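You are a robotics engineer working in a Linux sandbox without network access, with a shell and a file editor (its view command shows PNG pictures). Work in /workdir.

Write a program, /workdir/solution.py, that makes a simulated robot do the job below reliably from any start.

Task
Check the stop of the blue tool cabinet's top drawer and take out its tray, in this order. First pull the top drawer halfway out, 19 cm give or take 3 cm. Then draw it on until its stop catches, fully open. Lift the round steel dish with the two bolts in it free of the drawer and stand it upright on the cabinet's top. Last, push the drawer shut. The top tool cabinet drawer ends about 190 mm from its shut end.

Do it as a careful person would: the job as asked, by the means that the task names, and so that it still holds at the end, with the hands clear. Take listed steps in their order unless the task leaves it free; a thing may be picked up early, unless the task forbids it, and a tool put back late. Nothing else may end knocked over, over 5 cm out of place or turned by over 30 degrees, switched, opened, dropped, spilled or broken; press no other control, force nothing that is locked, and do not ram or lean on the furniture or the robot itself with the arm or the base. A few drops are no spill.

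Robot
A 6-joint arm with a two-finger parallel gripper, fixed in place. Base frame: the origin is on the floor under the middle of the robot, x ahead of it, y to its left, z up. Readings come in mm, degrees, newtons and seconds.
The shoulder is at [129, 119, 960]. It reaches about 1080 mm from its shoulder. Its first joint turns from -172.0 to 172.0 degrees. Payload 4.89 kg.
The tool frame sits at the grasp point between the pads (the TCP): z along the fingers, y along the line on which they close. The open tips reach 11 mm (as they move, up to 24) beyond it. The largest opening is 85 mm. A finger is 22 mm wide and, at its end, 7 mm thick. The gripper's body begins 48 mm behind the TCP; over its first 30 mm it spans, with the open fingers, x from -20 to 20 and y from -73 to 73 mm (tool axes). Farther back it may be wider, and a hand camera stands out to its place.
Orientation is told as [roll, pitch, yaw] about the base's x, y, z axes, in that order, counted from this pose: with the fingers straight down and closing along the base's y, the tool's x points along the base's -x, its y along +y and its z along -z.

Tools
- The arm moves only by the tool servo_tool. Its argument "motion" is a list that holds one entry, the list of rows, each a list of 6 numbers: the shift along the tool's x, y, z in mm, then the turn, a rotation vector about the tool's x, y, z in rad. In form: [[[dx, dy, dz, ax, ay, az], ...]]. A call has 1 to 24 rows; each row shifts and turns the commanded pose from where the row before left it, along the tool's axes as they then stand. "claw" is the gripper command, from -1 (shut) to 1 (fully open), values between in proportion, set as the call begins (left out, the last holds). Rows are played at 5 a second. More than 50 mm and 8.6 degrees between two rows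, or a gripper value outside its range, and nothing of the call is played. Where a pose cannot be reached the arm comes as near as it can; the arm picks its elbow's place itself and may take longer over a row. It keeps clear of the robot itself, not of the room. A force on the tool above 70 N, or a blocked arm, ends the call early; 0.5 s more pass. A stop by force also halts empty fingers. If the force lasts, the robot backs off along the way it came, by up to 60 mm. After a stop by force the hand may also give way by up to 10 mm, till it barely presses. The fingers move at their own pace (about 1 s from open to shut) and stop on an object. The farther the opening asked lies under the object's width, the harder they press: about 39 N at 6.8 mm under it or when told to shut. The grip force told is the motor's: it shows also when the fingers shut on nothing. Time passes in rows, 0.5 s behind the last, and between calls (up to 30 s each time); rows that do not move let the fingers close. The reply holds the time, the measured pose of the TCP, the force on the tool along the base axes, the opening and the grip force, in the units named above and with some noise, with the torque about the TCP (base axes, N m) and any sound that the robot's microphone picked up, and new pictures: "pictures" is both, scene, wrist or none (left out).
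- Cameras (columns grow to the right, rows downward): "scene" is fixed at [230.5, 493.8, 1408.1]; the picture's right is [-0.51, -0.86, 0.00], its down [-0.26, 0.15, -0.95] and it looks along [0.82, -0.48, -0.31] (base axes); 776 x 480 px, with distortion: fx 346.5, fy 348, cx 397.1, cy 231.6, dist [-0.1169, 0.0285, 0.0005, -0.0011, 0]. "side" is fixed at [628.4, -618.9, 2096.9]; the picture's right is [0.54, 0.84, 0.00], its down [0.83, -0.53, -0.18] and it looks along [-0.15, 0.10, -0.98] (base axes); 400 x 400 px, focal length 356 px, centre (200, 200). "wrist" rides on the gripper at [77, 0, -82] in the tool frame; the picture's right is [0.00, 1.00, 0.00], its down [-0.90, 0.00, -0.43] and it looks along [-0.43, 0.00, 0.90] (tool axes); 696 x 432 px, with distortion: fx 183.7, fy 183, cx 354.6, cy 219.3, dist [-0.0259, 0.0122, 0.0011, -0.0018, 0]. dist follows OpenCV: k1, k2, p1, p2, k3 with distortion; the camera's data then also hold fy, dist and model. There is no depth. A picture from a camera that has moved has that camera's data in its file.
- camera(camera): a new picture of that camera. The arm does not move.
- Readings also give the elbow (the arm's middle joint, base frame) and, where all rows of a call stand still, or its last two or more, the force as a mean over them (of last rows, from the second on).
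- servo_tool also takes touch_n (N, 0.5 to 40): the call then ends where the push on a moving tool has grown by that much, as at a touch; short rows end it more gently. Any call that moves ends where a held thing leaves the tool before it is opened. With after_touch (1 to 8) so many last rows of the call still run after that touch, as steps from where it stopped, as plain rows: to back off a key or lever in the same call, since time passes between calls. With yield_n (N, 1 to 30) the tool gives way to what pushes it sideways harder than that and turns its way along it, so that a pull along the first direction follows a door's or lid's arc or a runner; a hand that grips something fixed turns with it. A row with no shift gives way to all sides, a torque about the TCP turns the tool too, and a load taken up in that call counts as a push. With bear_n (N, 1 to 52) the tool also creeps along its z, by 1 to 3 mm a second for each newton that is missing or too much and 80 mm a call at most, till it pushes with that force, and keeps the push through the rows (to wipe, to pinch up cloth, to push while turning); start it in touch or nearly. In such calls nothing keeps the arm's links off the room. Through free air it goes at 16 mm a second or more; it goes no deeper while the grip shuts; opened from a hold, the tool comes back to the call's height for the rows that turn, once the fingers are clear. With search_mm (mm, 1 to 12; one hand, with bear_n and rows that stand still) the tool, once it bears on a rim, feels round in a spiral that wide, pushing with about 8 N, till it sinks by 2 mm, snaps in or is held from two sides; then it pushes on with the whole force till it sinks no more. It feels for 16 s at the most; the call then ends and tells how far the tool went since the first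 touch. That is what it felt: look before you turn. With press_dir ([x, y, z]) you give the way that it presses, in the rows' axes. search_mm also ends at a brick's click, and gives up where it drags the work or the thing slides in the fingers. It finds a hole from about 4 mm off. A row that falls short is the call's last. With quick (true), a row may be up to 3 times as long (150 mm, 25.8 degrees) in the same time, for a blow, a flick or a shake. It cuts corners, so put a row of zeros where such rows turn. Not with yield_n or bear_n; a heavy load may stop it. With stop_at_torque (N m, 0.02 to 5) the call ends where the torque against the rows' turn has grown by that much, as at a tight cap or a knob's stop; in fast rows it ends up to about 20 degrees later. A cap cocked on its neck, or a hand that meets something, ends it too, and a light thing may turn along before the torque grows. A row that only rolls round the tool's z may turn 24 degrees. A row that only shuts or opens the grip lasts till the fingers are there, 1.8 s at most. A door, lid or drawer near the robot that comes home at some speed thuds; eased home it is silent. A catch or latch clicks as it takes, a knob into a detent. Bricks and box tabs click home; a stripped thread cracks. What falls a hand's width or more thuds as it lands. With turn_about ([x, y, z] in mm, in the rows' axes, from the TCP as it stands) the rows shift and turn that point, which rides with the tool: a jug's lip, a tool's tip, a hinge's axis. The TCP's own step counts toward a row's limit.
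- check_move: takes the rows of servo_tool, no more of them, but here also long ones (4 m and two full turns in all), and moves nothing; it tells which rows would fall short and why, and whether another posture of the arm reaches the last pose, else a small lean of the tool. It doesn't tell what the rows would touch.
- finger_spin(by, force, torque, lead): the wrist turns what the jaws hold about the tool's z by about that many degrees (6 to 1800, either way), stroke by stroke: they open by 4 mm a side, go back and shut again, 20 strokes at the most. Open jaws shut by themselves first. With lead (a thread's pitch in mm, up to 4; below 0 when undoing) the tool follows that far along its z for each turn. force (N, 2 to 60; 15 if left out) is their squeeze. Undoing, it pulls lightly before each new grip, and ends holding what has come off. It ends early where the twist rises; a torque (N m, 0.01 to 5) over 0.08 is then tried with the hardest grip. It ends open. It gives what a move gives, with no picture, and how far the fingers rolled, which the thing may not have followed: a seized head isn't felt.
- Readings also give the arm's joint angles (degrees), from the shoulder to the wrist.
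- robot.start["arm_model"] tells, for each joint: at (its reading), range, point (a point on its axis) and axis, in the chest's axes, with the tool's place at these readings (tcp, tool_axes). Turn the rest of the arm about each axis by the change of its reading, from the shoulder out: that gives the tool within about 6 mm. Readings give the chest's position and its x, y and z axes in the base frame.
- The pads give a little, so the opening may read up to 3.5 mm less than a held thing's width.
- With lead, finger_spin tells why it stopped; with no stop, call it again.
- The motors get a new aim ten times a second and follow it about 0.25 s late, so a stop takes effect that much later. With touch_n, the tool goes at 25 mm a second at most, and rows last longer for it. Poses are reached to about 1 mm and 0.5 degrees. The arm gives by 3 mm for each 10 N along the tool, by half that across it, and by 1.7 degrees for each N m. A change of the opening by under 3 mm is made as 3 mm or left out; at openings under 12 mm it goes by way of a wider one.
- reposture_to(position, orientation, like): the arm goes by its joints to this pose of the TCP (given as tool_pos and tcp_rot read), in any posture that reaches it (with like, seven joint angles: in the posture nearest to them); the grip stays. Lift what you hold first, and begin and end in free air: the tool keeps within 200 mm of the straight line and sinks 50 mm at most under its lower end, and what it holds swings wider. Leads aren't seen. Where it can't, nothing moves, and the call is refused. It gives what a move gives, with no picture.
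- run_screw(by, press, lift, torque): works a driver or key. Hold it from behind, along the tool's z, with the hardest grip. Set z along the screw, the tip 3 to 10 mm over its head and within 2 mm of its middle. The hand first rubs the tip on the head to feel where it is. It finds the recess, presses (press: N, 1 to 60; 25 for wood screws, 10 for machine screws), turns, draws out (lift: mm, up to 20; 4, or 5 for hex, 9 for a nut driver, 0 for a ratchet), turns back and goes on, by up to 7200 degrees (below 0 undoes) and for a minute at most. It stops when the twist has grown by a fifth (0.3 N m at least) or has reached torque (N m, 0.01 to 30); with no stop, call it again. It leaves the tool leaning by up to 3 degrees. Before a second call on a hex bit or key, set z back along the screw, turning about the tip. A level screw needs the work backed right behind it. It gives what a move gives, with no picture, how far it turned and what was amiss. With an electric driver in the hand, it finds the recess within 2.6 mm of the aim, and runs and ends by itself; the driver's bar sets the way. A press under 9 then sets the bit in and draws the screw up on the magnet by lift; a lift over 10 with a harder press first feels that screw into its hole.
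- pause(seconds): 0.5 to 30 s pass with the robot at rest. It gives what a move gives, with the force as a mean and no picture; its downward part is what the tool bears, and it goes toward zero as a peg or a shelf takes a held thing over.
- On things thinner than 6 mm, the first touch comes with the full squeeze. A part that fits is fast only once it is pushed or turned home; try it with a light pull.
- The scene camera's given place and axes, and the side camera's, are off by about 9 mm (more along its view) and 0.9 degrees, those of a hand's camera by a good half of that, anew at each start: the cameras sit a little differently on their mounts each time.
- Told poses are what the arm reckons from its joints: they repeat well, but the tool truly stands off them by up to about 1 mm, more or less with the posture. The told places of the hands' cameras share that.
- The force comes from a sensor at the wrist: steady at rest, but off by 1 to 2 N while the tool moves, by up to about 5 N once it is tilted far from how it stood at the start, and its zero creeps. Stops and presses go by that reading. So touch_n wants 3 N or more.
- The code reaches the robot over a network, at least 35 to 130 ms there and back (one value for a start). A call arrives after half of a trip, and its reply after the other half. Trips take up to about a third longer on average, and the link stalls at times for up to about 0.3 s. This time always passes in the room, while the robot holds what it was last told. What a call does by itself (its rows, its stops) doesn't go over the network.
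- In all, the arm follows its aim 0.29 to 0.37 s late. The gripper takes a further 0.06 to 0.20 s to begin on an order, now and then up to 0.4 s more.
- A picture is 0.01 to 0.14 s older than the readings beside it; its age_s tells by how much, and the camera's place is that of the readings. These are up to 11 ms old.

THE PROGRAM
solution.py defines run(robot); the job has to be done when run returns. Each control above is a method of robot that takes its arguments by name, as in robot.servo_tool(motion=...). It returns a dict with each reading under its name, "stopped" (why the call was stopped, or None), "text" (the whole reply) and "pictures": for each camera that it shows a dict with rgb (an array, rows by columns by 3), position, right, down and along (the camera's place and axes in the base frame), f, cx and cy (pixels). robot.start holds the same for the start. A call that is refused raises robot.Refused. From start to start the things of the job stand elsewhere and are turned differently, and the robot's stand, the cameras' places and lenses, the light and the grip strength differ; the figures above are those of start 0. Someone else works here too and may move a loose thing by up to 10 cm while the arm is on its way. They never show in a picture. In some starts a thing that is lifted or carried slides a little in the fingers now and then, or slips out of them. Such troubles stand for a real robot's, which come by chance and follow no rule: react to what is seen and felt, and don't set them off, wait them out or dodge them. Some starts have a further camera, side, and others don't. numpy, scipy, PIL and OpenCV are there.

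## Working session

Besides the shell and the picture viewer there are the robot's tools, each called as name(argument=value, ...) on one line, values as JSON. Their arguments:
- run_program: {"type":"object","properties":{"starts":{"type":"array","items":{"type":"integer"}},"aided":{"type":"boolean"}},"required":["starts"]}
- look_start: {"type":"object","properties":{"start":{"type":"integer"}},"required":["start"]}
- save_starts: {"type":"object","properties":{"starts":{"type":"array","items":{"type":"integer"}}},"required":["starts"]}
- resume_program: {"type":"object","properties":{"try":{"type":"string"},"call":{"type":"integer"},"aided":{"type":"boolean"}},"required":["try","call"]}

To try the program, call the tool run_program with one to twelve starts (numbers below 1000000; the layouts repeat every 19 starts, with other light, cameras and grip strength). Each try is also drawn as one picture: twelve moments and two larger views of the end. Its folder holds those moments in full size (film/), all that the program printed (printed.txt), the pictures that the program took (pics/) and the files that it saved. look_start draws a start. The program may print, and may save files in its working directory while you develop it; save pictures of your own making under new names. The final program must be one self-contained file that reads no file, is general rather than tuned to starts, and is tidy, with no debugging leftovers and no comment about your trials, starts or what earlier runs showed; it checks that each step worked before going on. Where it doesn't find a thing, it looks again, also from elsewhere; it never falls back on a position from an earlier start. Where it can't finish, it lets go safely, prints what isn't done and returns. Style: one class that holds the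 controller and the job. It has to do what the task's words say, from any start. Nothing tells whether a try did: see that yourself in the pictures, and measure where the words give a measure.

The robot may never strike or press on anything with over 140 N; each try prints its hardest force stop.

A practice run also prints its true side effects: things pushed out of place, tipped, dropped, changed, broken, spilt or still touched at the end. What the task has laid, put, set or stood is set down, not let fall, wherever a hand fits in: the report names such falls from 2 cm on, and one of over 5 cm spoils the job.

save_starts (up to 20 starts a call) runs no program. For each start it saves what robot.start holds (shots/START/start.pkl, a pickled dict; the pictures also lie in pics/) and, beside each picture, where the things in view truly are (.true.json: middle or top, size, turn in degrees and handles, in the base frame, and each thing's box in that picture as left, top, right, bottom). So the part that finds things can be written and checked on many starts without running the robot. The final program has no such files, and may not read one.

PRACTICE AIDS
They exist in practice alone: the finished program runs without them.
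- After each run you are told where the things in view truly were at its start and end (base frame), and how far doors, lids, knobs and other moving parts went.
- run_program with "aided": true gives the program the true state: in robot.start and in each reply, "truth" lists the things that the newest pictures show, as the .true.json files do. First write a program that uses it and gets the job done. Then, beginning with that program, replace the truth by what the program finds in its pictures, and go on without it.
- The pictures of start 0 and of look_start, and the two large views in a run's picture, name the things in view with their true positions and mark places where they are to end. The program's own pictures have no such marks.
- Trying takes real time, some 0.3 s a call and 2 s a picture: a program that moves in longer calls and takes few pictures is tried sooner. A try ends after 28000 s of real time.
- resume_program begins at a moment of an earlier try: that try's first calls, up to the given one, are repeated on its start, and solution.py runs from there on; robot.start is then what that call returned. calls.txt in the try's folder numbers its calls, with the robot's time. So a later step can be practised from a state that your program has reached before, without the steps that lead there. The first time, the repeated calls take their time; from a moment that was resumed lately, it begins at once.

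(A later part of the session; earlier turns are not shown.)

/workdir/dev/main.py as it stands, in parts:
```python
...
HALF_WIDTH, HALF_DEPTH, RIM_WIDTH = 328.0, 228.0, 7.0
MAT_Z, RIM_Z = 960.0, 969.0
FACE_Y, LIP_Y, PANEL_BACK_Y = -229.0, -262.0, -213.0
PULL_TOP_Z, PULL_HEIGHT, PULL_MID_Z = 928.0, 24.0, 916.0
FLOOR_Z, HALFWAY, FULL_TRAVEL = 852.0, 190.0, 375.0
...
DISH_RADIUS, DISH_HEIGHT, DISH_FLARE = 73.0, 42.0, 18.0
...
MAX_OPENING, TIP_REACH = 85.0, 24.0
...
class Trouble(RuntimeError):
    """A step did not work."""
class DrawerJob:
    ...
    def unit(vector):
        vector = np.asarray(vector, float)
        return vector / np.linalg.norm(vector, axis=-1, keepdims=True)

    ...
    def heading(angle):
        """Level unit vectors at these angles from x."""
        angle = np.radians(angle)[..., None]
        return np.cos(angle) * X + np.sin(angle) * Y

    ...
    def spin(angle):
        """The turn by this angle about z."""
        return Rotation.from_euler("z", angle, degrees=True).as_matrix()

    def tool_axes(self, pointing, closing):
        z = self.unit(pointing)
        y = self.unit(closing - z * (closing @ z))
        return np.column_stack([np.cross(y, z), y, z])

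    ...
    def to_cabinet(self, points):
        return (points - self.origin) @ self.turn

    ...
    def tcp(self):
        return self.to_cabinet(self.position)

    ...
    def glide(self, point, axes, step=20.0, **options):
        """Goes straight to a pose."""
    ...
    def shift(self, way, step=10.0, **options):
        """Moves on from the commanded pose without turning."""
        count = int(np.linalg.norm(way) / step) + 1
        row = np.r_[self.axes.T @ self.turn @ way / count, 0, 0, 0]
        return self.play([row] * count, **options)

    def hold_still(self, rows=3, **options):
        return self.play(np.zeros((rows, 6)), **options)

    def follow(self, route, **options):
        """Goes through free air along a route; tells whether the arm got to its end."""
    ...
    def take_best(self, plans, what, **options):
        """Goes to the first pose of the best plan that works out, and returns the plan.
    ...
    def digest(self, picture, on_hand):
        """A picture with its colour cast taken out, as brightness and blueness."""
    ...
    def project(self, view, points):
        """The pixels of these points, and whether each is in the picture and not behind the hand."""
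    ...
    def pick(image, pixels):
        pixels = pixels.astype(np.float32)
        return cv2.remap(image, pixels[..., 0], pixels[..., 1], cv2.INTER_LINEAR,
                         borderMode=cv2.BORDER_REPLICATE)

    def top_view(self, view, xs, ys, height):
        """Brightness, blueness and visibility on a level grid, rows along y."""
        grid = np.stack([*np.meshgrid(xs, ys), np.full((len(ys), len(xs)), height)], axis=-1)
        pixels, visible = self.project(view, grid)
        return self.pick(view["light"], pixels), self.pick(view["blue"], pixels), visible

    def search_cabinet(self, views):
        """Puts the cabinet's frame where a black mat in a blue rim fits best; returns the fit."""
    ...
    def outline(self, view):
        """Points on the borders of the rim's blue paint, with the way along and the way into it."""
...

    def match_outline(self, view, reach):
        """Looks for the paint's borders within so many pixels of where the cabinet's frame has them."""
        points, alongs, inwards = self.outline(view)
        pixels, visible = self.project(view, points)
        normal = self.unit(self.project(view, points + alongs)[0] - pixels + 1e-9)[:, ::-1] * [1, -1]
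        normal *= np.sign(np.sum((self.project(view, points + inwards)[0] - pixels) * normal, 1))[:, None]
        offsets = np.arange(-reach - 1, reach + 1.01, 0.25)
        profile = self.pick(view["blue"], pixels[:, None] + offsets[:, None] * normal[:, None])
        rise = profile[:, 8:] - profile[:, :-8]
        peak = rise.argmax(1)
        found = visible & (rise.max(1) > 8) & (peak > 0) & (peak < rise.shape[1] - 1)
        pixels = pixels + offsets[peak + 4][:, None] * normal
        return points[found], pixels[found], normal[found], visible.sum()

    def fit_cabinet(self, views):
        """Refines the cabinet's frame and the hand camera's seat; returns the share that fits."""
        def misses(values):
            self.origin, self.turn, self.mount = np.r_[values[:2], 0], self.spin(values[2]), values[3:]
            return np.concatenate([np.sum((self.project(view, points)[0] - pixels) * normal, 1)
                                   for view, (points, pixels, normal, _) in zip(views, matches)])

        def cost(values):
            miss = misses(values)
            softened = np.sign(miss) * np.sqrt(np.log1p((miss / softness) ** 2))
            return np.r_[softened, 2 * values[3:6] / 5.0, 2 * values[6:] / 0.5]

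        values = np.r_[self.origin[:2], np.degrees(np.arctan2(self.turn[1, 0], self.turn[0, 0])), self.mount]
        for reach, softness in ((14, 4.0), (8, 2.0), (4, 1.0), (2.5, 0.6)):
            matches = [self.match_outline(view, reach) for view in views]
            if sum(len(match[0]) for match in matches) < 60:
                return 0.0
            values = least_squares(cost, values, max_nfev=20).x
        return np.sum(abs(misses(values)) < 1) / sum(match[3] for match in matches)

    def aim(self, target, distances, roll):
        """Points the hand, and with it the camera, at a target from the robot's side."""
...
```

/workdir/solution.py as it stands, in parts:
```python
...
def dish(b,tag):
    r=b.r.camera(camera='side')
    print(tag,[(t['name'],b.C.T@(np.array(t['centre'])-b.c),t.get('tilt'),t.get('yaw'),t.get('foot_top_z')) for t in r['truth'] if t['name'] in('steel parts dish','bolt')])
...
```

```bash
cd /workdir/dev; python3 - <<'EOF'
s=open('main.py').read()
a=s.index("    def match_outline(self"); b=s.index("    def fit_cabinet(self")
s=s[:a]+'''    def match_border(self, view, channel, border, reach):
        """Finds, within so many pixels of each point of a border, where the channel rises inward."""
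        points, alongs, inwards = border
        pixels, visible = self.project(view, points)
        normal = self.unit(self.project(view, points + alongs)[0] - pixels + 1e-9)[:, ::-1] * [1, -1]
        normal *= np.sign(np.sum((self.project(view, points + inwards)[0] - pixels) * normal, 1))[:, None]
        offsets = np.arange(-reach - 1, reach + 1.01, 0.25)
        profile = self.pick(view[channel], pixels[:, None] + offsets[:, None] * normal[:, None])
        rise = profile[:, 8:] - profile[:, :-8]
        peak = rise.argmax(1)
        found = visible & (rise.max(1) > 8) & (peak > 0) & (peak < rise.shape[1] - 1)
        pixels = pixels + offsets[peak + 4][:, None] * normal
        return points[found], pixels[found], normal[found], visible.sum()

    @staticmethod
    def soften(misses, softness):
        """Residuals whose squares count for little once they are far beyond the softness."""
        return np.sign(misses) * np.sqrt(np.log1p((misses / softness) ** 2))

'''+s[b:]
s=s.replace('''            miss = misses(values)
            softened = np.sign(miss) * np.sqrt(np.log1p((miss / softness) ** 2))
            return np.r_[softened, 2''','''            return np.r_[self.soften(misses(values), softness), 2''')
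s=s.replace("self.match_outline(view, reach)",'self.match_border(view, "blue", self.outline(view), reach)')
s+='''
    def read_drawer(self, view):
        """How far the drawer is out, by where its blue front meets the bright pull; or None."""
        ys = np.arange(FACE_Y + 40, FACE_Y - FULL_TRAVEL - 60, -1.0)
        light, blue, visible = self.top_view(view, np.arange(-260, 261, 10.0), ys, PULL_TOP_Z)
        paint = np.clip(blue / (light + 10) / 0.5, 0, 1)
        band = lambda image, start, end: np.mean([np.roll(image, -i, 0) for i in range(start, end)], 0)
        edge = (band(paint, -10, 0) - band(paint, 0, 10)) * (band(light, 6, 28) > 0.55 * view["level"])
        seen = band(visible, -10, 28) == 1
        score = np.sum(edge * seen, 1) / np.maximum(seen.sum(1), 15)
        score[:20] = score[-30:] = 0
        if score.max() < 0.25:
            return None
        first = np.argmax(score > 0.6 * score.max())
        return FACE_Y - ys[first + score[first:first + 12].argmax()]

    def search_dish(self, view, height, low, high):
        """The middle of the best bright disc of the dish's size within a level box."""
        cell, border = 2.0, DISH_RADIUS + 7
        xs, ys = (np.arange(low[i] - border, high[i] + border + cell, cell) for i in (0, 1))
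        light, _, visible = self.top_view(view, xs, ys, height)
        slope = np.stack(np.gradient(cv2.GaussianBlur(np.log(light + 15), (0, 0), 0.8))[::-1], -1)
        slope *= visible[..., None] / (np.linalg.norm(slope, axis=-1, keepdims=True) + 0.04)
        near = np.arange(-border, border + 1, cell)
        out = np.stack(np.meshgrid(near, near), -1)
        ring = np.exp(-((np.linalg.norm(out, axis=-1) - DISH_RADIUS) / 2.5) ** 2)
        kernel = -out / DISH_RADIUS * ring[..., None] / ring.sum()
        fit = cv2.matchTemplate(slope.astype(np.float32), kernel.astype(np.float32), cv2.TM_CCORR)
        column, row = cv2.minMaxLoc(fit)[3]
        return np.array([xs[column] + border, ys[row] + border, height])

    def fit_dish(self, view, middle):
        """Refines the middle of the dish's rim; returns it with the share of the rim that fits."""
        out = self.heading(np.arange(0, 360, 4.0))
        middle = np.array(middle, float)
        for reach, softness in ((5, 2.0), (2.5, 0.8)):
            rim = (middle + DISH_RADIUS * out, np.cross(Z, out), -out)
            points, pixels, normal, count = self.match_border(view, "light", rim, reach)
            if len(points) < 25:
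                return middle, 0.0
            misses = lambda move: np.sum((self.project(view, points + [*move, 0])[0] - pixels) * normal, 1)
            move = least_squares(lambda move: self.soften(misses(move), softness), np.zeros(2)).x
            middle[:2] += move
        return middle, np.sum(abs(misses(move)) < 1.2) / max(count, 55)

    def see_dish(self, view):
        """The middle of the rim of the dish that stands in the drawer or on the top; or None."""
        edge = DISH_RADIUS - 10
        places = [(MAT_Z, (edge - HALF_WIDTH, edge - HALF_DEPTH), (HALF_WIDTH - edge, HALF_DEPTH - edge))]
        if self.travel > HALFWAY:
            places.append((FLOOR_Z, (edge - 292, PANEL_BACK_Y - self.travel + edge), (292 - edge, FACE_Y)))
        found = [self.fit_dish(view, self.search_dish(view, floor + DISH_HEIGHT, low, high))
                 for floor, low, high in places]
        middle, share = max(found, key=lambda fit: fit[1])
        return middle if share > 0.55 else None

    def map_top(self, views):
        """A function that tells how far places on the top are from anything but bare mat."""
        cell = 4.0
        xs, ys = (np.arange(-half, half + 1, cell) for half in (HALF_WIDTH, HALF_DEPTH))
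        seen = taken = np.zeros((len(ys), len(xs)), bool)
        for view in views:
            light, blue, visible = self.top_view(view, xs, ys, MAT_Z + 6)
            if visible.any():
                light = np.where(visible, light, np.median(light[visible]))
                mat = np.minimum(cv2.medianBlur(np.clip(light, 0, 255).astype(np.uint8), 21),
                                 1.5 * np.median(light))
                seen = seen | visible
                taken = taken | visible & ((light > 1.35 * mat + 16) | (blue > 0.35 * light + 8))
        free = np.pad((seen & ~taken)[2:-2, 2:-2], 2).astype(np.uint8)
        room = cv2.distanceTransform(free, cv2.DIST_L2, cv2.DIST_MASK_PRECISE) * cell
        return lambda places: self.pick(room, (places[None, :, :2] - [xs[0], ys[0]]) / cell)[0]

    # ---------------------------------------------------------------- finding

    def find_cabinet(self):
        views = [self.digest(picture, name == "wrist")
                 for name, picture in self.robot.start["pictures"].items()]
        bearing = self.posture[0]
        lookouts = [(0, -90), (0, 90), (45, 0), (-45, 0), (90, 0), (-90, 0), (140, 0), (-140, 0)]
        for aside, roll in lookouts:
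            lookout = np.array([np.clip(bearing + aside, -160, 160), -8, 62, 75, 90, roll])
            self.cabinet_known = False
            self.follow(np.array([self.posture, lookout]), opening=MAX_OPENING)
            views.append(self.look())
            if self.search_cabinet(views) < 0.45:
                continue
            self.cabinet_known = True
            try:
                close = [self.aim(MAT_Z * Z, (480, 560, 640), roll)]
            except Trouble:
                continue
            if self.search_cabinet(close) > 0.5 and self.fit_cabinet(close) > 0.4:
                close.append(self.aim(MAT_Z * Z, (420, 500, 580), -roll or 90))
                close.append(self.aim(MAT_Z * Z - 60 * Y, (280, 360, 440), 0))
                if self.fit_cabinet(close) > 0.5:
                    return
            views += close
            self.mount = np.zeros(6)
        self.cabinet_known = False
        raise Trouble("the cabinet is not to be seen")

    def measure_drawer(self):
        for roll, distances in ((0, (260, 340, 420)), (90, (340, 420)), (-90, (420, 340))):
            travel = self.read_drawer(self.aim(np.array([0, FACE_Y - self.travel, PULL_TOP_Z]), distances, roll))
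            if travel is not None:
                self.travel = max(travel, 0.0)
                return
        raise Trouble("the drawer's front is not to be seen")

    def find_dish(self, near):
        """Looks for the dish, first near a place, then all over the drawer and the top."""
        middle = np.array([0, FACE_Y - self.travel / 2, FLOOR_Z])
        for target, roll in ((near, 0), (middle, 90), (MAT_Z * Z, -90), (middle, -90), (MAT_Z * Z, 0)):
            found = self.see_dish(self.aim(target, (260, 340, 420), roll))
            if found is not None:
                self.dish = found
                return
        raise Trouble("the dish is not to be seen standing in the drawer or on the top")

    # ---------------------------------------------------------------- the drawer

    def grip(self, width, slack, **options):
        """Shuts the fingers; tells whether they hold something of this width."""
        self.hold_still(7, opening=0, **options)
        return abs(self.opening - width) < slack

    def draw(self, goal, width, **options):
        """Takes the held drawer toward a travel until it is there, is stopped or is lost."""
        for _ in range(6):
            before = self.tcp[1]
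            done = self.shift((self.travel - goal) * Y, **options)
            self.travel += before - self.tcp[1]
            if done or abs(self.opening - width) > 5 or "left the tool" not in self.reply["stopped"]:
                return

    def pull_by_lip(self):
        """Pinches the pull from above and below with a level hand and draws toward halfway."""
        plans = []
        for x, yaw, up, goal in itertools.product(range(-220, 221, 55), range(-45, 46, 15), (Z, -Z),
                                                  (HALFWAY, 150, 115)):
            axes = self.tool_axes(self.heading(90 - yaw), up)
            at = np.array([x, LIP_Y + 1, PULL_MID_Z])
            ease = min(self.ease(at - np.outer([t, t + 25, t + 55], Y), axes, t).min()
                       for t in (self.travel, goal))
            merit = (goal - HALFWAY) / 200 - abs(x) / 2000 - abs(yaw) / 600
            plans.append((ease, merit, at - (self.travel + 55) * Y, axes, goal))
        before, axes, goal = self.take_best(plans, "the drawer's pull", opening=58)
        self.glide(before + 55 * Y, axes, step=5, touch_n=8)
        if self.grip(PULL_HEIGHT, 5, yield_n=3):
            self.draw(goal, PULL_HEIGHT, yield_n=5)
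        self.hold_still(5, opening=58)
        self.shift(-55 * Y)

    def pull_by_front(self, goal):
        """Grips the drawer's front and its pull from above and draws to a travel, or to the stop.

        Tells whether the drawer was stopped there.
        """
        plans = []
        width, rise = PANEL_BACK_Y - LIP_Y, 70 * Z
        for x, closing, tilt in itertools.product(range(-220, 221, 55), (Y, -Y), (0, -20, 20)):
            axes = self.tool_axes(self.heading(tilt) @ Y * X - self.heading(tilt) @ X * Z, closing)
            at = np.array([x, LIP_Y + width / 2, PULL_TOP_Z - 2])
            ease = min(self.ease([at - t * Y, at - t * Y + rise], axes, t).min()
                       for t in np.linspace(self.travel, goal, 3))
            plans.append((ease, -abs(x) / 1500 - abs(tilt) / 100, at - self.travel * Y + rise, axes))
        above, axes = self.take_best(plans, "the drawer's front", opening=78)
        stopped = False
        if self.glide(above - rise, axes, step=5, touch_n=8) and self.grip(width, 6, yield_n=3):
            if goal < FULL_TRAVEL:
                self.draw(goal, width, yield_n=5)
            else:
                self.draw(goal - 20, width, yield_n=5)
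                self.draw(goal + 15, width, step=3, touch_n=16)
                stopped = "force" in (self.reply["stopped"] or "") and abs(self.opening - width) < 6
        self.hold_still(4, opening=78)
        self.shift(rise)
        return stopped

    def open_halfway(self):
        for _ in range(5):
            if self.travel < 100:
                self.pull_by_lip()
            else:
                self.pull_by_front(HALFWAY)
            self.measure_drawer()
            if abs(self.travel - HALFWAY) < 12:
                return
        raise Trouble(f"the drawer stays {self.travel:.0f} mm out")

    def open_fully(self):
        for _ in range(3):
            caught = self.pull_by_front(FULL_TRAVEL)
            self.measure_drawer()
            if caught and abs(self.travel - FULL_TRAVEL) < 10:
                return
        raise Trouble(f"the drawer is {self.travel:.0f} mm out and its stop was not felt")

    def push_shut(self):
        """Pushes the pull with the shut fingertips and eases the drawer home; tells whether it came."""
        plans = []
        for x, slant, roll in itertools.product(range(-220, 221, 55), (30, 15), (0, 90, -90)):
            pointing = np.sin(np.radians(slant)) * Y - np.cos(np.radians(slant)) * Z
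            axes = self.tool_axes(pointing, -X) @ self.spin(roll)
            tip = axes @ [0, 0, TIP_REACH] + (7 if roll else 11) * np.cross(X, pointing)
            at = np.array([x, LIP_Y, PULL_MID_Z - 1]) - tip
            ease = min(self.ease([at - t * Y, at - (t + 25) * Y + 60 * Z], axes, t).min()
                       for t in np.linspace(0, self.travel, 4))
            merit = -abs(x) / 1500 - abs(roll) / 600 + slant / 300
            plans.append((ease, merit, at - (self.travel + 25) * Y + 60 * Z, axes, at))
        above, axes, home = self.take_best(plans, "the drawer's pull", opening=0)
        came = False
        if self.glide(above - 60 * Z, axes, step=5, touch_n=8):
            if self.glide(home - 20 * Y, axes, step=8, touch_n=30):
                came = not self.shift(32 * Y, step=2, touch_n=12) and abs(self.tcp[1] - home[1]) < 8
            self.travel = max(home[1] - self.tcp[1], 0.0)
        self.shift(-25 * Y)
        self.shift(60 * Z, step=20)
        return came

    def shut_drawer(self):
        for _ in range(3):
            came = self.push_shut()
            self.measure_drawer()
            if came and self.travel < 6:
                return
        raise Trouble(f"the drawer stays {self.travel:.0f} mm out")

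    # ---------------------------------------------------------------- the dish

    def wall_grip(self, side, flip):
        """The TCP, from the rim's middle, and the axes for a grip on the dish's wall at this side."""
        out, flare = self.heading(side), np.radians(DISH_FLARE)
        axes = self.tool_axes(-np.sin(flare) * out - np.cos(flare) * Z, flip * out)
        return (DISH_RADIUS - 1.5) * out + 2 * axes[:, 2], axes

    def carry_way(self, spot):
        """Where the rim's middle goes from the drawer to a spot: clear of the top, up, across, down."""
        clear = np.array([self.dish[0], min(self.dish[1], FACE_Y - DISH_RADIUS - 30), self.dish[2] + 15])
        high = MAT_Z + DISH_HEIGHT + 38
        return np.array([self.dish + 15 * Z, clear, [*clear[:2], high], [*spot[:2], high], spot])

    def plan_carry(self, room, shunned):
        """Plans for take_best that grip the dish's wall and reach a free spot on the top."""
        spots = np.array([[x, y, MAT_Z + DISH_HEIGHT] for x in range(-240, 241, 10) for y in range(-140, 141, 10)])
        spare = room(spots) - DISH_RADIUS
        merits = np.minimum(spare, 30) / 40 - np.linalg.norm(spots - self.dish, axis=1) / 600
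        spots, merits = spots[spare > 8], merits[spare > 8]
        if not len(spots):
            raise Trouble("there is no room for the dish on the top")
        plans = []
        for side, flip in itertools.product(range(0, 360, 15), (1, -1)):
            offset, axes = self.wall_grip(side, flip)
            back = -70 * axes[:, 2]
            finger = self.dish + (DISH_RADIUS + 20) * self.heading(side)
            if abs(finger[0]) > 275 or not PANEL_BACK_Y - self.travel + 18 < finger[1] < FACE_Y - 25:
                continue
            taking = self.ease(np.vstack([self.dish + back, self.carry_way(spots[0])[:3]]) + offset, axes).min()
            if taking <= 0:
                continue
            placing = np.minimum(self.ease(spots + offset, axes), self.ease(spots + offset + back, axes))
            placing[room(spots + offset) < 18] = -9
            best = np.argmax(placing + merits)
            merit = merits[best] - 2 * sum(abs((side - other + 180) % 360 - 180) < 25 for other in shunned)
            plans.append((min(taking, placing[best]), merit, self.dish + offset + back, axes,
                          side, offset, spots[best]))
        return plans

    def holds_dish(self):
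        return 2.5 < self.opening < 11

    def move_dish(self, shunned):
        """One attempt to take the dish from the drawer to the top."""
        room = self.map_top([self.aim(MAT_Z * Z - 80 * Y, (300, 380, 460), 0)])
        _, axes, side, offset, spot = self.take_best(self.plan_carry(room, shunned), "the dish", opening=26)
        back = -axes[:, 2]
        found = self.see_dish(self.look())
        if found is None or np.linalg.norm(found - self.dish) > 15:
            return
        self.dish = found
        self.glide(found + offset + 30 * back, axes, step=15)
        reached = self.glide(found + offset, axes, step=3, touch_n=5)
        if (reached or (self.tcp - found - offset) @ back < 4) and self.grip(6, 3.5):
            way = self.carry_way(spot)
            for leg in np.diff([found, *way[:-1]], axis=0):
                self.shift(leg, step=12)
                self.carried()
                if not self.holds_dish():
                    break
            else:
                self.shift(-55 * Z, step=2, touch_n=4)
                self.dish = spot
        else:
            shunned.append(side)
        self.hold_still(4, opening=26)
        self.shift(70 * back)

    def carried(self):
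        pass

    def stand_dish_on_top(self):
        shunned = []
        near = np.array([0, FACE_Y - self.travel / 2, FLOOR_Z])
        for _ in range(8):
            self.find_dish(near)
            if self.dish[2] > MAT_Z:
                return
            self.move_dish(shunned)
            near = self.dish
        raise Trouble("the dish could not be taken")

    # ---------------------------------------------------------------- the job

    def work(self):
        steps = [("find the cabinet", self.find_cabinet),
                 ("pull the drawer halfway out", self.open_halfway),
                 ("draw the drawer to its stop", self.open_fully),
                 ("stand the dish on the top", self.stand_dish_on_top),
                 ("push the drawer shut", self.shut_drawer)]
        for index, (name, step) in enumerate(steps):
            try:
                step()
            except (Trouble, self.robot.Refused) as trouble:
                print(f"Not done: {', '.join(name for name, _ in steps[index:])} ({trouble}).")
                return
            print(f"Done: {name}.")


def run(robot):
    DrawerJob(robot).work()
'''
open('main.py','w').write(s)
EOF
cat > devtail.py <<'EOF'


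# ---- development logging only
import pickle, time, functools
np.set_printoptions(precision=1,suppress=True,linewidth=220)
class Dev(DrawerJob):
    n=0
    def note(self, r):
        super().note(r)
    def play(self, rows, opening=None, **o):
        ok=super().play(rows, opening, **o); r=self.reply
        ex=[l for l in r['text'].split('\n') if not l.startswith(('clock','tool_pos','elbow','chest','joint','tcp_rot','ft_','wrist_t','grip_w','finger_f','truth','mean'))]
        print(f"   t{r['clock']:.0f} n{len(rows)} {o} p",self.tcp,'F',self.turn.T@r['ft_force'],'w',self.opening,r['finger_force'],'q',self.posture.round().astype(int),[e[:110] for e in ex] or '')
        return ok
    def look(self, camera='wrist'):
        r=self.robot.camera(camera=camera); P=r['pictures'][camera]; Dev.n+=1
        pickle.dump(dict(P=dict(P),hand=(self.position,self.axes,self.opening),origin=self.origin,turn=self.turn,mount=self.mount,travel=self.travel,dish=self.dish,truth=r.get('truth')),open(f'v{Dev.n:02d}.pkl','wb'))
        tr=[(t['name'][:6],t.get('now',''),self.to_cabinet(np.array(t['centre'])),t.get('tilt','')) for t in r.get('truth') or [] if t['name'] in('steel parts dish','top tool cabinet drawer')]
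        print(f'  look v{Dev.n:02d}',tr or '')
        return self.digest(P,camera=='wrist')
    def carried(self):
        self.look()
def _wrap(name):
    f=getattr(DrawerJob,name)
    def g(self,*a,**k):
        t=time.process_time(); r=f(self,*a,**k)
        extra=''
        if name in('search_cabinet','fit_cabinet'): extra=f'origin {self.origin} yaw {np.degrees(np.arctan2(self.turn[1,0],self.turn[0,0])):.2f} mount {self.mount.round(2).tolist()}'
        if name=='take_best': extra=f'{a[1]} best {sorted([(round(float(p[0]),2),round(float(p[1]),2)) for p in a[0]],key=lambda p:-p[0]-p[1])[:1]}'; r2=[x for x in r if np.ndim(x)<2]+[r[1][:,2]*100]
        else: r2=r
        print(f' {name} ->',r2,extra,f'({time.process_time()-t:.1f}s)')
        return r
    setattr(Dev,name,g)
for _n in ('search_cabinet','fit_cabinet','read_drawer','see_dish','fit_dish','take_best'): _wrap(_n)
def run(robot):
    Dev(robot).work()
EOF
cat main.py devtail.py > ../solution.py
```

```text
(no output)
```

run_program(starts=[0], aided=true)

```text
start 0: the program ran to its end; ended at 193 s after 83 calls; force stops 0; side effects: none; picture: runs/007_start0/film.png
truly, at the start (base frame, mm): top tool cabinet drawer middle [685.0, -615.0, 872.0], slid to 0.0 (shut 0.0, open 375.0); tool cabinet top top [755.0, -685.0, 960.0], turned -135.0 degrees
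truly, at the end (base frame, mm): top tool cabinet drawer middle [685.0, -615.0, 872.0], slid to -0.0 (shut 0.0, open 375.0); steel parts dish middle [659.0, -623.0, 981.0], turned 48.0 degrees; tool cabinet top top [755.0, -685.0, 960.0], turned -135.0 degrees; bolt middle [642.0, -608.0, 983.0], turned 48.0 degrees; bolt middle [675.0, -637.0, 983.0], turned 48.0 degrees; bolt middle [728.0, -530.0, 969.0], turned 146.0 degrees; bolt middle [813.0, -559.0, 969.0], turned 65.0 degrees; second tool cabinet drawer middle [685.0, -615.0, 779.0], slid to 0.0 (shut 0.0, open 375.0); folded cleaning cloth middle [965.0, -576.0, 970.0], turned 45.0 degrees
truly, parts that move: top tool cabinet drawer slides from 0 (shut) to 375 (open) mm: 0 at the start, 0 to 375 on the way, -0 at the end; second tool cabinet drawer slides from 0 (shut) to 375 (open) mm: 0 at the start, 0 to 0 on the way, 0 at the end; third tool cabinet drawer slides from 0 (shut) to 375 (open) mm: 0 at the start, 0 to 0 on the way, 0 at the end; fourth tool cabinet drawer slides from 0 (shut) to 375 (open) mm: 0 at the start, 0 to 0 on the way, 0 at the end
.6 0.6 1.5] w 0.0 28.6 q [-59  15 108 153  83 -13] 
 take_best -> [array([   0. , -314.5,  990.3]), array([   0. , -283.5,  930.3]), array([  0. ,  50. , -86.6])] the drawer's pull best [(1.0, 0.1)] (0.0s)
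   t168 n13 {'touch_n': 8} p [   1.  -314.4  930.2] F [ 0.1 -0.1  1.1] w 0.0 29.0 q [-59  21 112 161  83 -13] 
   t170 n2 {'touch_n': 30} p [  -1.  -303.5  929.7] F [ 0.6 -0.2  1.5] w 0.0 28.9 q [-59  22 110 161  83 -12] 
   t172 n17 {'touch_n': 12} p [  -0.2 -289.   930.4] F [ 0.7 -1.6  1.1] w 0.0 29.2 q [-59  24 108 160  83 -12] ['stopped in row 12: the force on the tool changed by as much as was asked; the commanded pose now lies on the r']
   t174 n3 {} p [  -0.4 -314.1  930.5] F [0.5 0.1 0.3] w 0.0 28.7 q [-59  21 112 162  82 -13] 
   t175 n4 {} p [  -0.4 -313.8  990.2] F [0.2 0.5 0. ] w 0.0 29.2 q [-59  16 108 153  82 -13] 
   t178 n7 {} p [  -0.8 -234.3 1188.6] F [ 0.2 -0.4  0.1] w 85.0 0.1 q [-55  39  30  69  90 -10] 
 take_best -> [array([   0. , -234.5, 1188. ]), array([   0.,    0., -100.])] look best [(1.0, 0.0)] (0.0s)
  look v17 [('top to', -0.0, array([  -3.8, -102.5,  872. ]), ''), ('steel ', '', array([  20.1, -115.4,  981. ]), 0)]
 read_drawer -> 7.0  (0.0s)
   t180 n8 {} p [  -0.8 -315.7  990.1] F [ 0.6 -0.8  0.9] w 0.0 30.9 q [-59  15 108 153  83 -13] 
 take_best -> [array([   0. , -315.5,  990.3]), array([   0. , -283.5,  930.3]), array([  0. ,  50. , -86.6])] the drawer's pull best [(1.0, 0.1)] (0.0s)
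   t184 n12 {'touch_n': 8} p [   0.2 -315.3  930.2] F [0.4 0.4 1.4] w 0.0 31.8 q [-59  21 112 162  83 -13] 
   t185 n2 {'touch_n': 30} p [   0.2 -303.5  930.1] F [ 0.1 -0.2  0.4] w 0.0 31.1 q [-59  22 110 161  83 -13] 
   t188 n17 {'touch_n': 12} p [  -0.2 -288.9  930.2] F [ 0.8 -1.   0.7] w 0.0 31.5 q [-58  24 107 160  83 -12] ['stopped in row 12: the force on the tool changed by as much as was asked; the commanded pose now lies on the r']
   t189 n3 {} p [   0.4 -313.3  929.7] F [-0.1 -0.3  1. ] w 0.0 31.5 q [-59  21 112 162  82 -13] 
   t191 n4 {} p [   0.4 -313.6  990.3] F [0.8 0.1 0.5] w 0.0 31.4 q [-59  16 108 153  82 -13] 
   t193 n8 {} p [   0.1 -233.8 1188. ] F [ 0.1 -0.6 -0.2] w 85.0 0.1 q [-55  39  30  69  90 -10] 
 take_best -> [array([   0. , -234.4, 1188. ]), array([   0.,    0., -100.])] look best [(1.0, 0.0)] (0.0s)
  look v18 [('top to', -0.0, array([  -3.8, -102.5,  872. ]), ''), ('steel ', '', array([  20.1, -115.4,  981. ]), 0)]
 read_drawer -> 6.0  (0.0s)
Not done: push the drawer shut (the drawer stays 6 mm out).
```

```bash
cd /workdir; cut -c1-210 runs/007_start0/printed.txt | head -100 | sed 's/array//g; s/  */ /g'
```

```text
 t3 n9 {} p [ 506.3 -104.6 1421.3] F [ 0.2 -0.8 0.2] w 85.0 0.0 q [-30 -8 62 75 90 -90] 
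 look v01 [('top to', 0.0, ([ 685., -615., 872.]), '')]
 search_cabinet -> 0.6984037160873413 origin [ 750. -680. 0.] yaw -135.00 mount [0.0, 0.0, 0.0, 0.0, 0.0, 0.0] (0.4s)
 t6 n12 {} p [ -0.1 -239.1 1375. ] F [0.1 0.1 1. ] w 85.0 0.0 q [ -57 22 40 91 83 -101] 
 take_best -> [([ 1.8, -240. , 1375.7]), ([ -0.4, 50. , -86.6])] look best [(1.0, -0.25)] (0.0s)
 look v02 [('top to', 0.0, ([ -0. , -91.9, 872. ]), '')]
 search_cabinet -> 0.6607701778411865 origin [ 760. -690. 0.] yaw -138.00 mount [0.0, 0.0, 0.0, 0.0, 0.0, 0.0] (0.2s)
 fit_cabinet -> 0.7740112994350282 origin [ 755.3 -692. 0. ] yaw -135.29 mount [-0.25, 0.19, -0.39, 0.14, 0.11, -0.03] (0.1s)
 t14 n26 {} p [ 2.2 -210.3 1324. ] F [ 0.2 -0.1 0.6] w 85.0 0.1 q [-57 26 43 98 85 80] 
 take_best -> [([ 1.6, -210. , 1323.7]), ([ -0.4, 50. , -86.6])] look best [(1.0, -0.25)] (0.0s)
 look v03 [('top to', 0.0, ([ -4.2, -104.1, 872. ]), '')]
 t17 n13 {} p [ 0.5 -155.5 1223. ] F [ 0.4 -0.5 0.6] w 85.0 0.1 q [-55 38 34 92 86 -10] 
 take_best -> [([ 0.8, -155.8, 1223.1]), ([ -0.3, 34.2, -94. ])] look best [(1.0, -0.17)] (0.0s)
 look v04 [('top to', 0.0, ([ -4.2, -104.1, 872. ]), '')]
 fit_cabinet -> 0.6792452830188679 origin [ 755.4 -689.5 0. ] yaw -134.47 mount [7.78, -3.05, 6.98, 0.22, -0.03, -1.07] (0.2s)
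Done: find the cabinet.
 t24 n22 {} p [-221.3 -315.9 917.7] F [0.4 2.3 2.3] w 58.5 0.0 q [-27 58 102 250 123 90] 
 take_best -> [([-220., -316., 916.]), 150, ([25.9, 96.6, 0. ])] the drawer's pull best [(0.11, -0.14)] (0.0s)
 t26 n11 {'touch_n': 8} p [-219.7 -260.7 915.4] F [0.3 2.1 1.4] w 58.5 0.1 q [-28 61 93 244 121 90] 
 t29 n7 {'yield_n': 3} p [-219.6 -260.9 916.3] F [0.7 1.6 4.7] w 23.0 39.4 q [-28 61 93 245 121 90] 
 t33 n16 {'yield_n': 5} p [-221.1 -408.1 916.2] F [-3.8 6.4 2.8] w 23.8 38.7 q [-23 56 114 262 126 90] 
 t36 n5 {} p [-221. -408.1 916.2] F [0.7 2. 1.5] w 58.1 0.1 q [-23 56 114 262 126 90] 
 t38 n6 {} p [-220.3 -464.7 916.4] F [0.4 1.9 1.7] w 58.1 0.0 q [-20 55 122 267 130 90] 
 t44 n25 {} p [ -0.1 -376.5 1188.5] F [0.6 0.6 0.6] w 84.6 0.1 q [-58 14 68 82 90 -13] 
 take_best -> [([ 0. , -376.2, 1188. ]), ([ 0., 0., -100.])] look best [(1.0, 0.0)] (0.0s)
 look v05 [('top to', 147.1, ([ -5.2, -249.5, 872. ]), '')]
 read_drawer -> 152.0 (0.0s)
 t48 n13 {} p [ 0.3 -389.7 996. ] F [-0.1 0.6 0.4] w 78.0 0.1 q [-58 15 95 109 90 76] 
 take_best -> [([ 0. , -389.5, 996. ]), ([ 0., 0., -100.])] the drawer's front best [(1.0, 0.0)] (0.0s)
 t52 n15 {'touch_n': 8} p [ 0.1 -389.4 925.7] F [ 0.8 -0.3 0.4] w 78.0 0.1 q [-58 18 102 120 90 76] 
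 t55 n7 {'yield_n': 3} p [ 0.3 -388.6 926. ] F [0.3 1.8 3.1] w 53.8 38.5 q [-58 18 102 121 90 77] 
 t56 n4 {'yield_n': 5} p [ -0. -425.5 925.7] F [-0.1 5.2 0.9] w 53.8 38.6 q [-59 14 108 122 90 76] 
 t59 n4 {} p [ -0. -425.8 925.6] F [0.8 0.3 0.3] w 78.8 0.2 q [-59 14 108 122 90 76] 
 t61 n8 {} p [ 0. -426.4 995.7] F [ 0.8 -0.7 0.2] w 78.8 0.1 q [-59 10 102 111 90 76] 
 t65 n13 {} p [ 0.1 -417.7 1187.4] F [ 0.6 0.3 -0.3] w 85.0 0.0 q [-59 8 75 83 90 -14] 
 take_best -> [([ 0. , -417.9, 1188. ]), ([ 0., 0., -100.])] look best [(1.0, 0.0)] (0.0s)
 look v06 [('top to', 185.0, ([ -5.6, -287.7, 872. ]), ''), ('steel ', '', ([ -4.2, -144.9, 873. ]), 0)]
 read_drawer -> 190.0 (0.0s)
Done: pull the drawer halfway out.
 t68 n13 {} p [ -0.8 -427.1 996.7] F [-0.4 -0.5 0.2] w 78.4 0.0 q [-59 10 102 111 90 75] 
 take_best -> [([ 0. , -427.5, 996. ]), ([ 0., 0., -100.])] the drawer's front best [(1.0, 0.0)] (0.0s)
 t72 n15 {'touch_n': 8} p [ 0. -426.4 925.5] F [ 0.7 -0.3 0.4] w 78.4 0.0 q [-59 14 108 122 90 75] 
 t75 n7 {'yield_n': 3} p [ -0. -426.2 926.3] F [ 0.2 -2.1 0.4] w 53.8 38.9 q [-59 14 108 122 90 76] 
 t79 n17 {'yield_n': 5} p [ -1.6 -590.1 925.9] F [-3.8 5.1 0.2] w 53.8 38.5 q [-65 -9 132 123 90 70] 
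 t82 n13 {'touch_n': 16} p [ -1.8 -616. 925.8] F [-5.4 0.8 5.3] w 53.8 38.4 q [-67 -14 135 122 89 68] ['stopped in row 13: the force on the tool changed by as much as was asked; the commanded pose now 
 t85 n4 {} p [ -1.8 -616. 925.8] F [1.1 0.3 0.4] w 78.8 0.0 q [-67 -14 135 122 89 68] 
 t87 n8 {} p [ -0.2 -615.9 995.2] F [ 0.3 -0. 0. ] w 78.8 0.2 q [-67 -18 127 109 90 68] 
 t91 n13 {} p [ -0.6 -608.1 1187.9] F [ 0.8 0.5 -0.1] w 85.0 0.0 q [-66 -19 99 80 90 -21] 
 take_best -> [([ 0. , -608.8, 1188. ]), ([ 0., 0., -100.])] look best [(1.0, 0.0)] (0.0s)
 look v07 [('top to', 375.0, ([ -7.3, -477.2, 872. ]), ''), ('steel ', '', ([ -6. , -334.4, 873. ]), 0)]
 read_drawer -> 380.0 (0.0s)
Done: draw the drawer to its stop.
 t93 n6 {} p [ -1. -419.4 1111.5] F [1.1 0.1 0. ] w 85.0 0.2 q [-59 7 87 94 90 -14] 
 take_best -> [([ 0., -419., 1112.]), ([ 0., 0., -100.])] look best [(1.0, 0.0)] (0.0s)
 look v08 [('top to', 375.0, ([ -7.3, -477.2, 872. ]), ''), ('steel ', '', ([ -6. , -334.4, 873. ]), 0)]
 fit_dish -> (([-163., -165., 1002.]), 0.0) (0.0s)
 fit_dish -> (([ -9.7, -338.9, 894. ]), np.float64(0.953125)) (0.0s)
 see_dish -> [ -9.7 -338.9 894. ] (0.1s)
 t96 n8 {} p [ -0.6 -183.5 1242.1] F [ 0.8 -0.7 0. ] w 85.0 0.0 q [-56 33 38 92 86 -10] 
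 take_best -> [([ -0.6, -182.6, 1241.9]), ([ 0.2, 34.2, -94. ])] look best [(1.0, -0.17)] (0.0s)
 look v09 [('top to', 375.0, ([ -7.3, -477.2, 872. ]), ''), ('steel ', '', ([ -6. , -334.4, 873. ]), 0)]
 t100 n10 {} p [ -98.4 -362.2 958.2] F [0.2 0.6 0.4] w 26.1 0.0 q [-42 21 95 121 108 -12] 
 take_best -> [([ -99.1, -362.9, 958.7]), 195, ([-68.5, -18.3, -1.9]), ([ 20., -120., 1002.]), ([ 29.8, 8. , -95.1])] the dish best [(1.0, 0.34)] (0.0s)
 look v10 [('top to', 375.0, ([ -7.3, -477.2, 872. ]), ''), ('steel ', '', ([ -6. , -334.4, 873. ]), 0)]
 fit_dish -> (([ 163., -125., 1002.]), 0.0) (0.0s)
 fit_dish -> (([ -16.8, -338.4, 894. ]), np.float64(0.6229508196721312)) (0.0s)
 see_dish -> [ -16.8 -338.4 894. ] (0.1s)
 t101 n3 {} p [ -94. -358.6 921.4] F [0.4 0.3 0.8] w 26.1 0.2 q [-42 24 97 125 108 -13] 
 t104 n11 {'touch_n': 5} p [ -85.2 -356.1 891.8] F [1.2 0.3 0.5] w 26.1 0.1 q [-43 26 99 130 107 -14] 
 t107 n7 {} p [ -84.2 -355.8 893.6] F [3.8 1.1 3.7] w 2.7 34.5 q [-43 26 99 130 108 -14] 
 t108 n2 {} p [ -85. -356.7 906.4] F [ 0.1 0.6 -2.8] w 2.7 34.2 q [-43 25 98 128 107 -14] 
 look v11 [('top to', 375.0, ([ -7.3, -477.2, 872. ]), ''), ('steel ', '', ([ -16.6, -335. , 883. ]), 2)]
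 t109 n1 {} p [ -84.8 -356.6 906.4] F [ 0.4 0.1 -3.3] w 2.7 34.5 q [-43 25 98 128 107 -14] 
 look v12 [('top to', 375.0, ([ -7.3, -477.2, 872. ]), ''), ('steel ', '', ([ -16.6, -335. , 884. ]), 2)]
 t112 n11 {} p [ -84.8 -356.8 1037.2] F [ 0.9 0.7 -3.5] w 2.7 34.1 q [-43 18 88 110 107 -14] 
 look v13 [('top to', 375.0, ([ -7.3, -477.2, 872. ]), ''), ('steel ', '', ([ -16.6, -335. , 1014. ]), 2)]
 t117 n19 {} p [ -47.4 -138.1 1038.4] F [ 1. -0.4 -3.6] w 2.7 34.1 q [-46 50 36 92 107 -18] 
 look v14 [('top to', 375.0, ([ -7.3, -477.2, 872. ]), ''), ('steel ', '', ([ 20.8, -116.1, 1015. ]), 2)]
 t122 n28 {'touch_n': 4} p [ -47.6 -137.3 1003. ] F [ 0. 0. -1.3] w 2.7 34.4 q [-46 50 41 97 108 -17] ['stopped in row 21: the force on the tool changed by as much as was asked; the commanded pose now l
 t124 n4 {} p [ -46.7 -137.6 1002.1] F [1.1 0.1 0. ] w 26.1 0.1 q [-46 50 41 97 107 -18] 
 t126 n8 {} p [ -67.6 -143. 1068.3] F [1. 0.6 0.5] w 26.1 0.2 q [-44 50 31 87 108 -16] 
 t128 n6 {} p [ 17.2 -208. 1245.9] F [-0.4 -0.1 0.4] w 85.0 0.1 q [-57 29 45 94 86 -10] 
 take_best -> [([ 17.4, -208.9, 1246.3]), ([ 1. , 34.2, -94. ])] look best [(1.0, -0.17)] (0.0s)
 look v15 [('top to', 375.0, ([ -7.3, -477.2, 872. ]), ''), ('steel ', '', ([ 20.1, -115.4, 981. ]), 0)]
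 fit_dish -> (([ 18.6, -116. , 1002. ]), np.float64(0.9777777777777777)) (0.0s)
 fit_dish -> (([-192.9, -274.8, 894. ]), np.float64(0.2876712328767123)) (0.0s)
 see_dish -> [ 18.6 -116. 1002. ] (0.1s)
Done: stand the dish on the top.
 t133 n17 {} p [ 166.8 -682.8 996.1] F [0.5 0.3 0.8] w 0.0 31.1 q [-108 -31 137 112 76 -63] 
 take_best -> [([ 165. , -683.8, 995.3]), ([ 165. , -278.8, 935.3]), ([ 0. , 25.9, -96.6])] the drawer's pull best [(0.98, -0.06)] (0.0s)
 t136 n13 {'touch_n': 8} p [ 164.7 -684.5 935.5] F [-0.1 0.5 0.5] w 0.0 31.9 q [-108 -27 144 124 77 -64] 
 t154 n49 {'touch_n': 30} p [ 165.5 -299.8 936.1] F [ 1.4 -2.7 -0.7] w 0.0 31.3 q [-72 26 93 133 83 -26] 
 t157 n17 {'touch_n': 12} p [ 165.4 -286. 935.9] F [ 0.7 -1. 0.8] w 0.0 31.6 q [-72 28 91 132 83 -26] ['heard: click', 'stopped in row 11: the force on the tool changed by as much as was asked; the com
 t158 n3 {} p [ 165.2 -310.8 936.2] F [0.4 0.4 0. ] w 0.0 32.0 q [-72 25 95 133 83 -27] 
 t160 n4 {} p [ 165.5 -310.7 996. ] F [ 0.6 0.5 -0.2] w 0.0 30.8 q [-72 22 91 125 83 -27] 
 t162 n9 {} p [ -0.5 -236.4 1187.4] F [ 0.4 -0.2 -0.2] w 84.6 0.0 q [-55 38 32 70 90 -10] 
 take_best -> [([ 0. , -236.2, 1188. ]), ([ 0., 0., -100.])] look best [(1.0, 0.0)] (0.0s)
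 look v16 [('top to', -0.0, ([ -3.8, -102.5, 872. ]), ''), ('steel ', '', ([ 20.1, -115.4, 981. ]), 0)]
 read_drawer -> 6.0 (0.0s)
 t165 n8 {} p [ 0.3 -315.3 991.7] F [0.6 0.6 1.5] w 0.0 28.6 q [-59 15 108 153 83 -13] 
```

View /workdir/runs/007_start0/film.png

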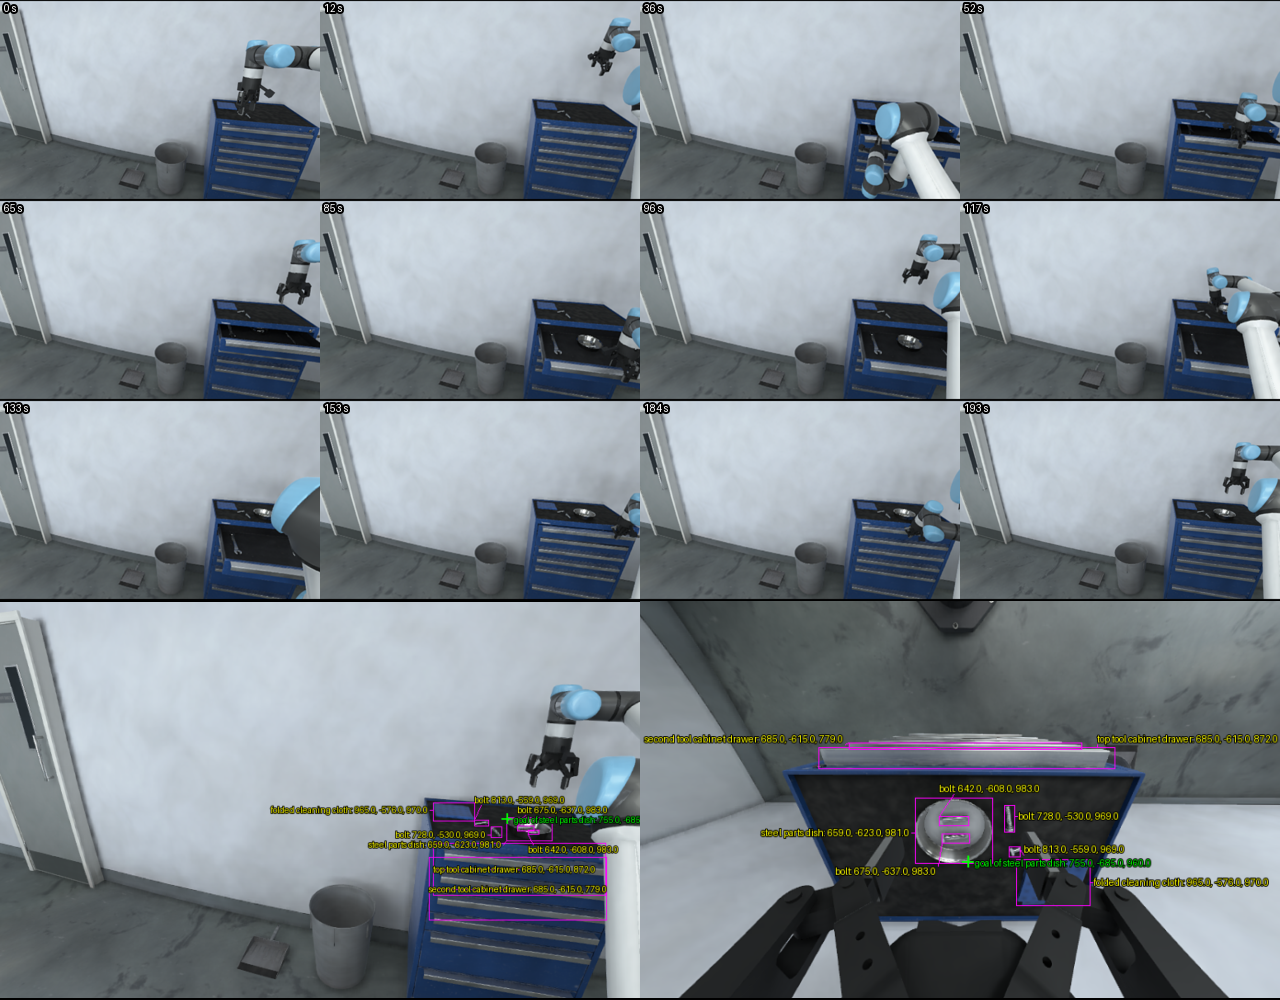

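```bash
cd /workdir/dev; cat main.py devtail.py > ../solution.py; cat >> ../solution.py <<'EOF'
def run(robot):
    j=Dev(robot); j.find_cabinet()
    j.aim(np.array([0,-229,928.]),(260,340,420),90)
    j.aim(np.array([0,-229,928.]),(260,340,420),-90)
EOF
```

```text
(no output)
```

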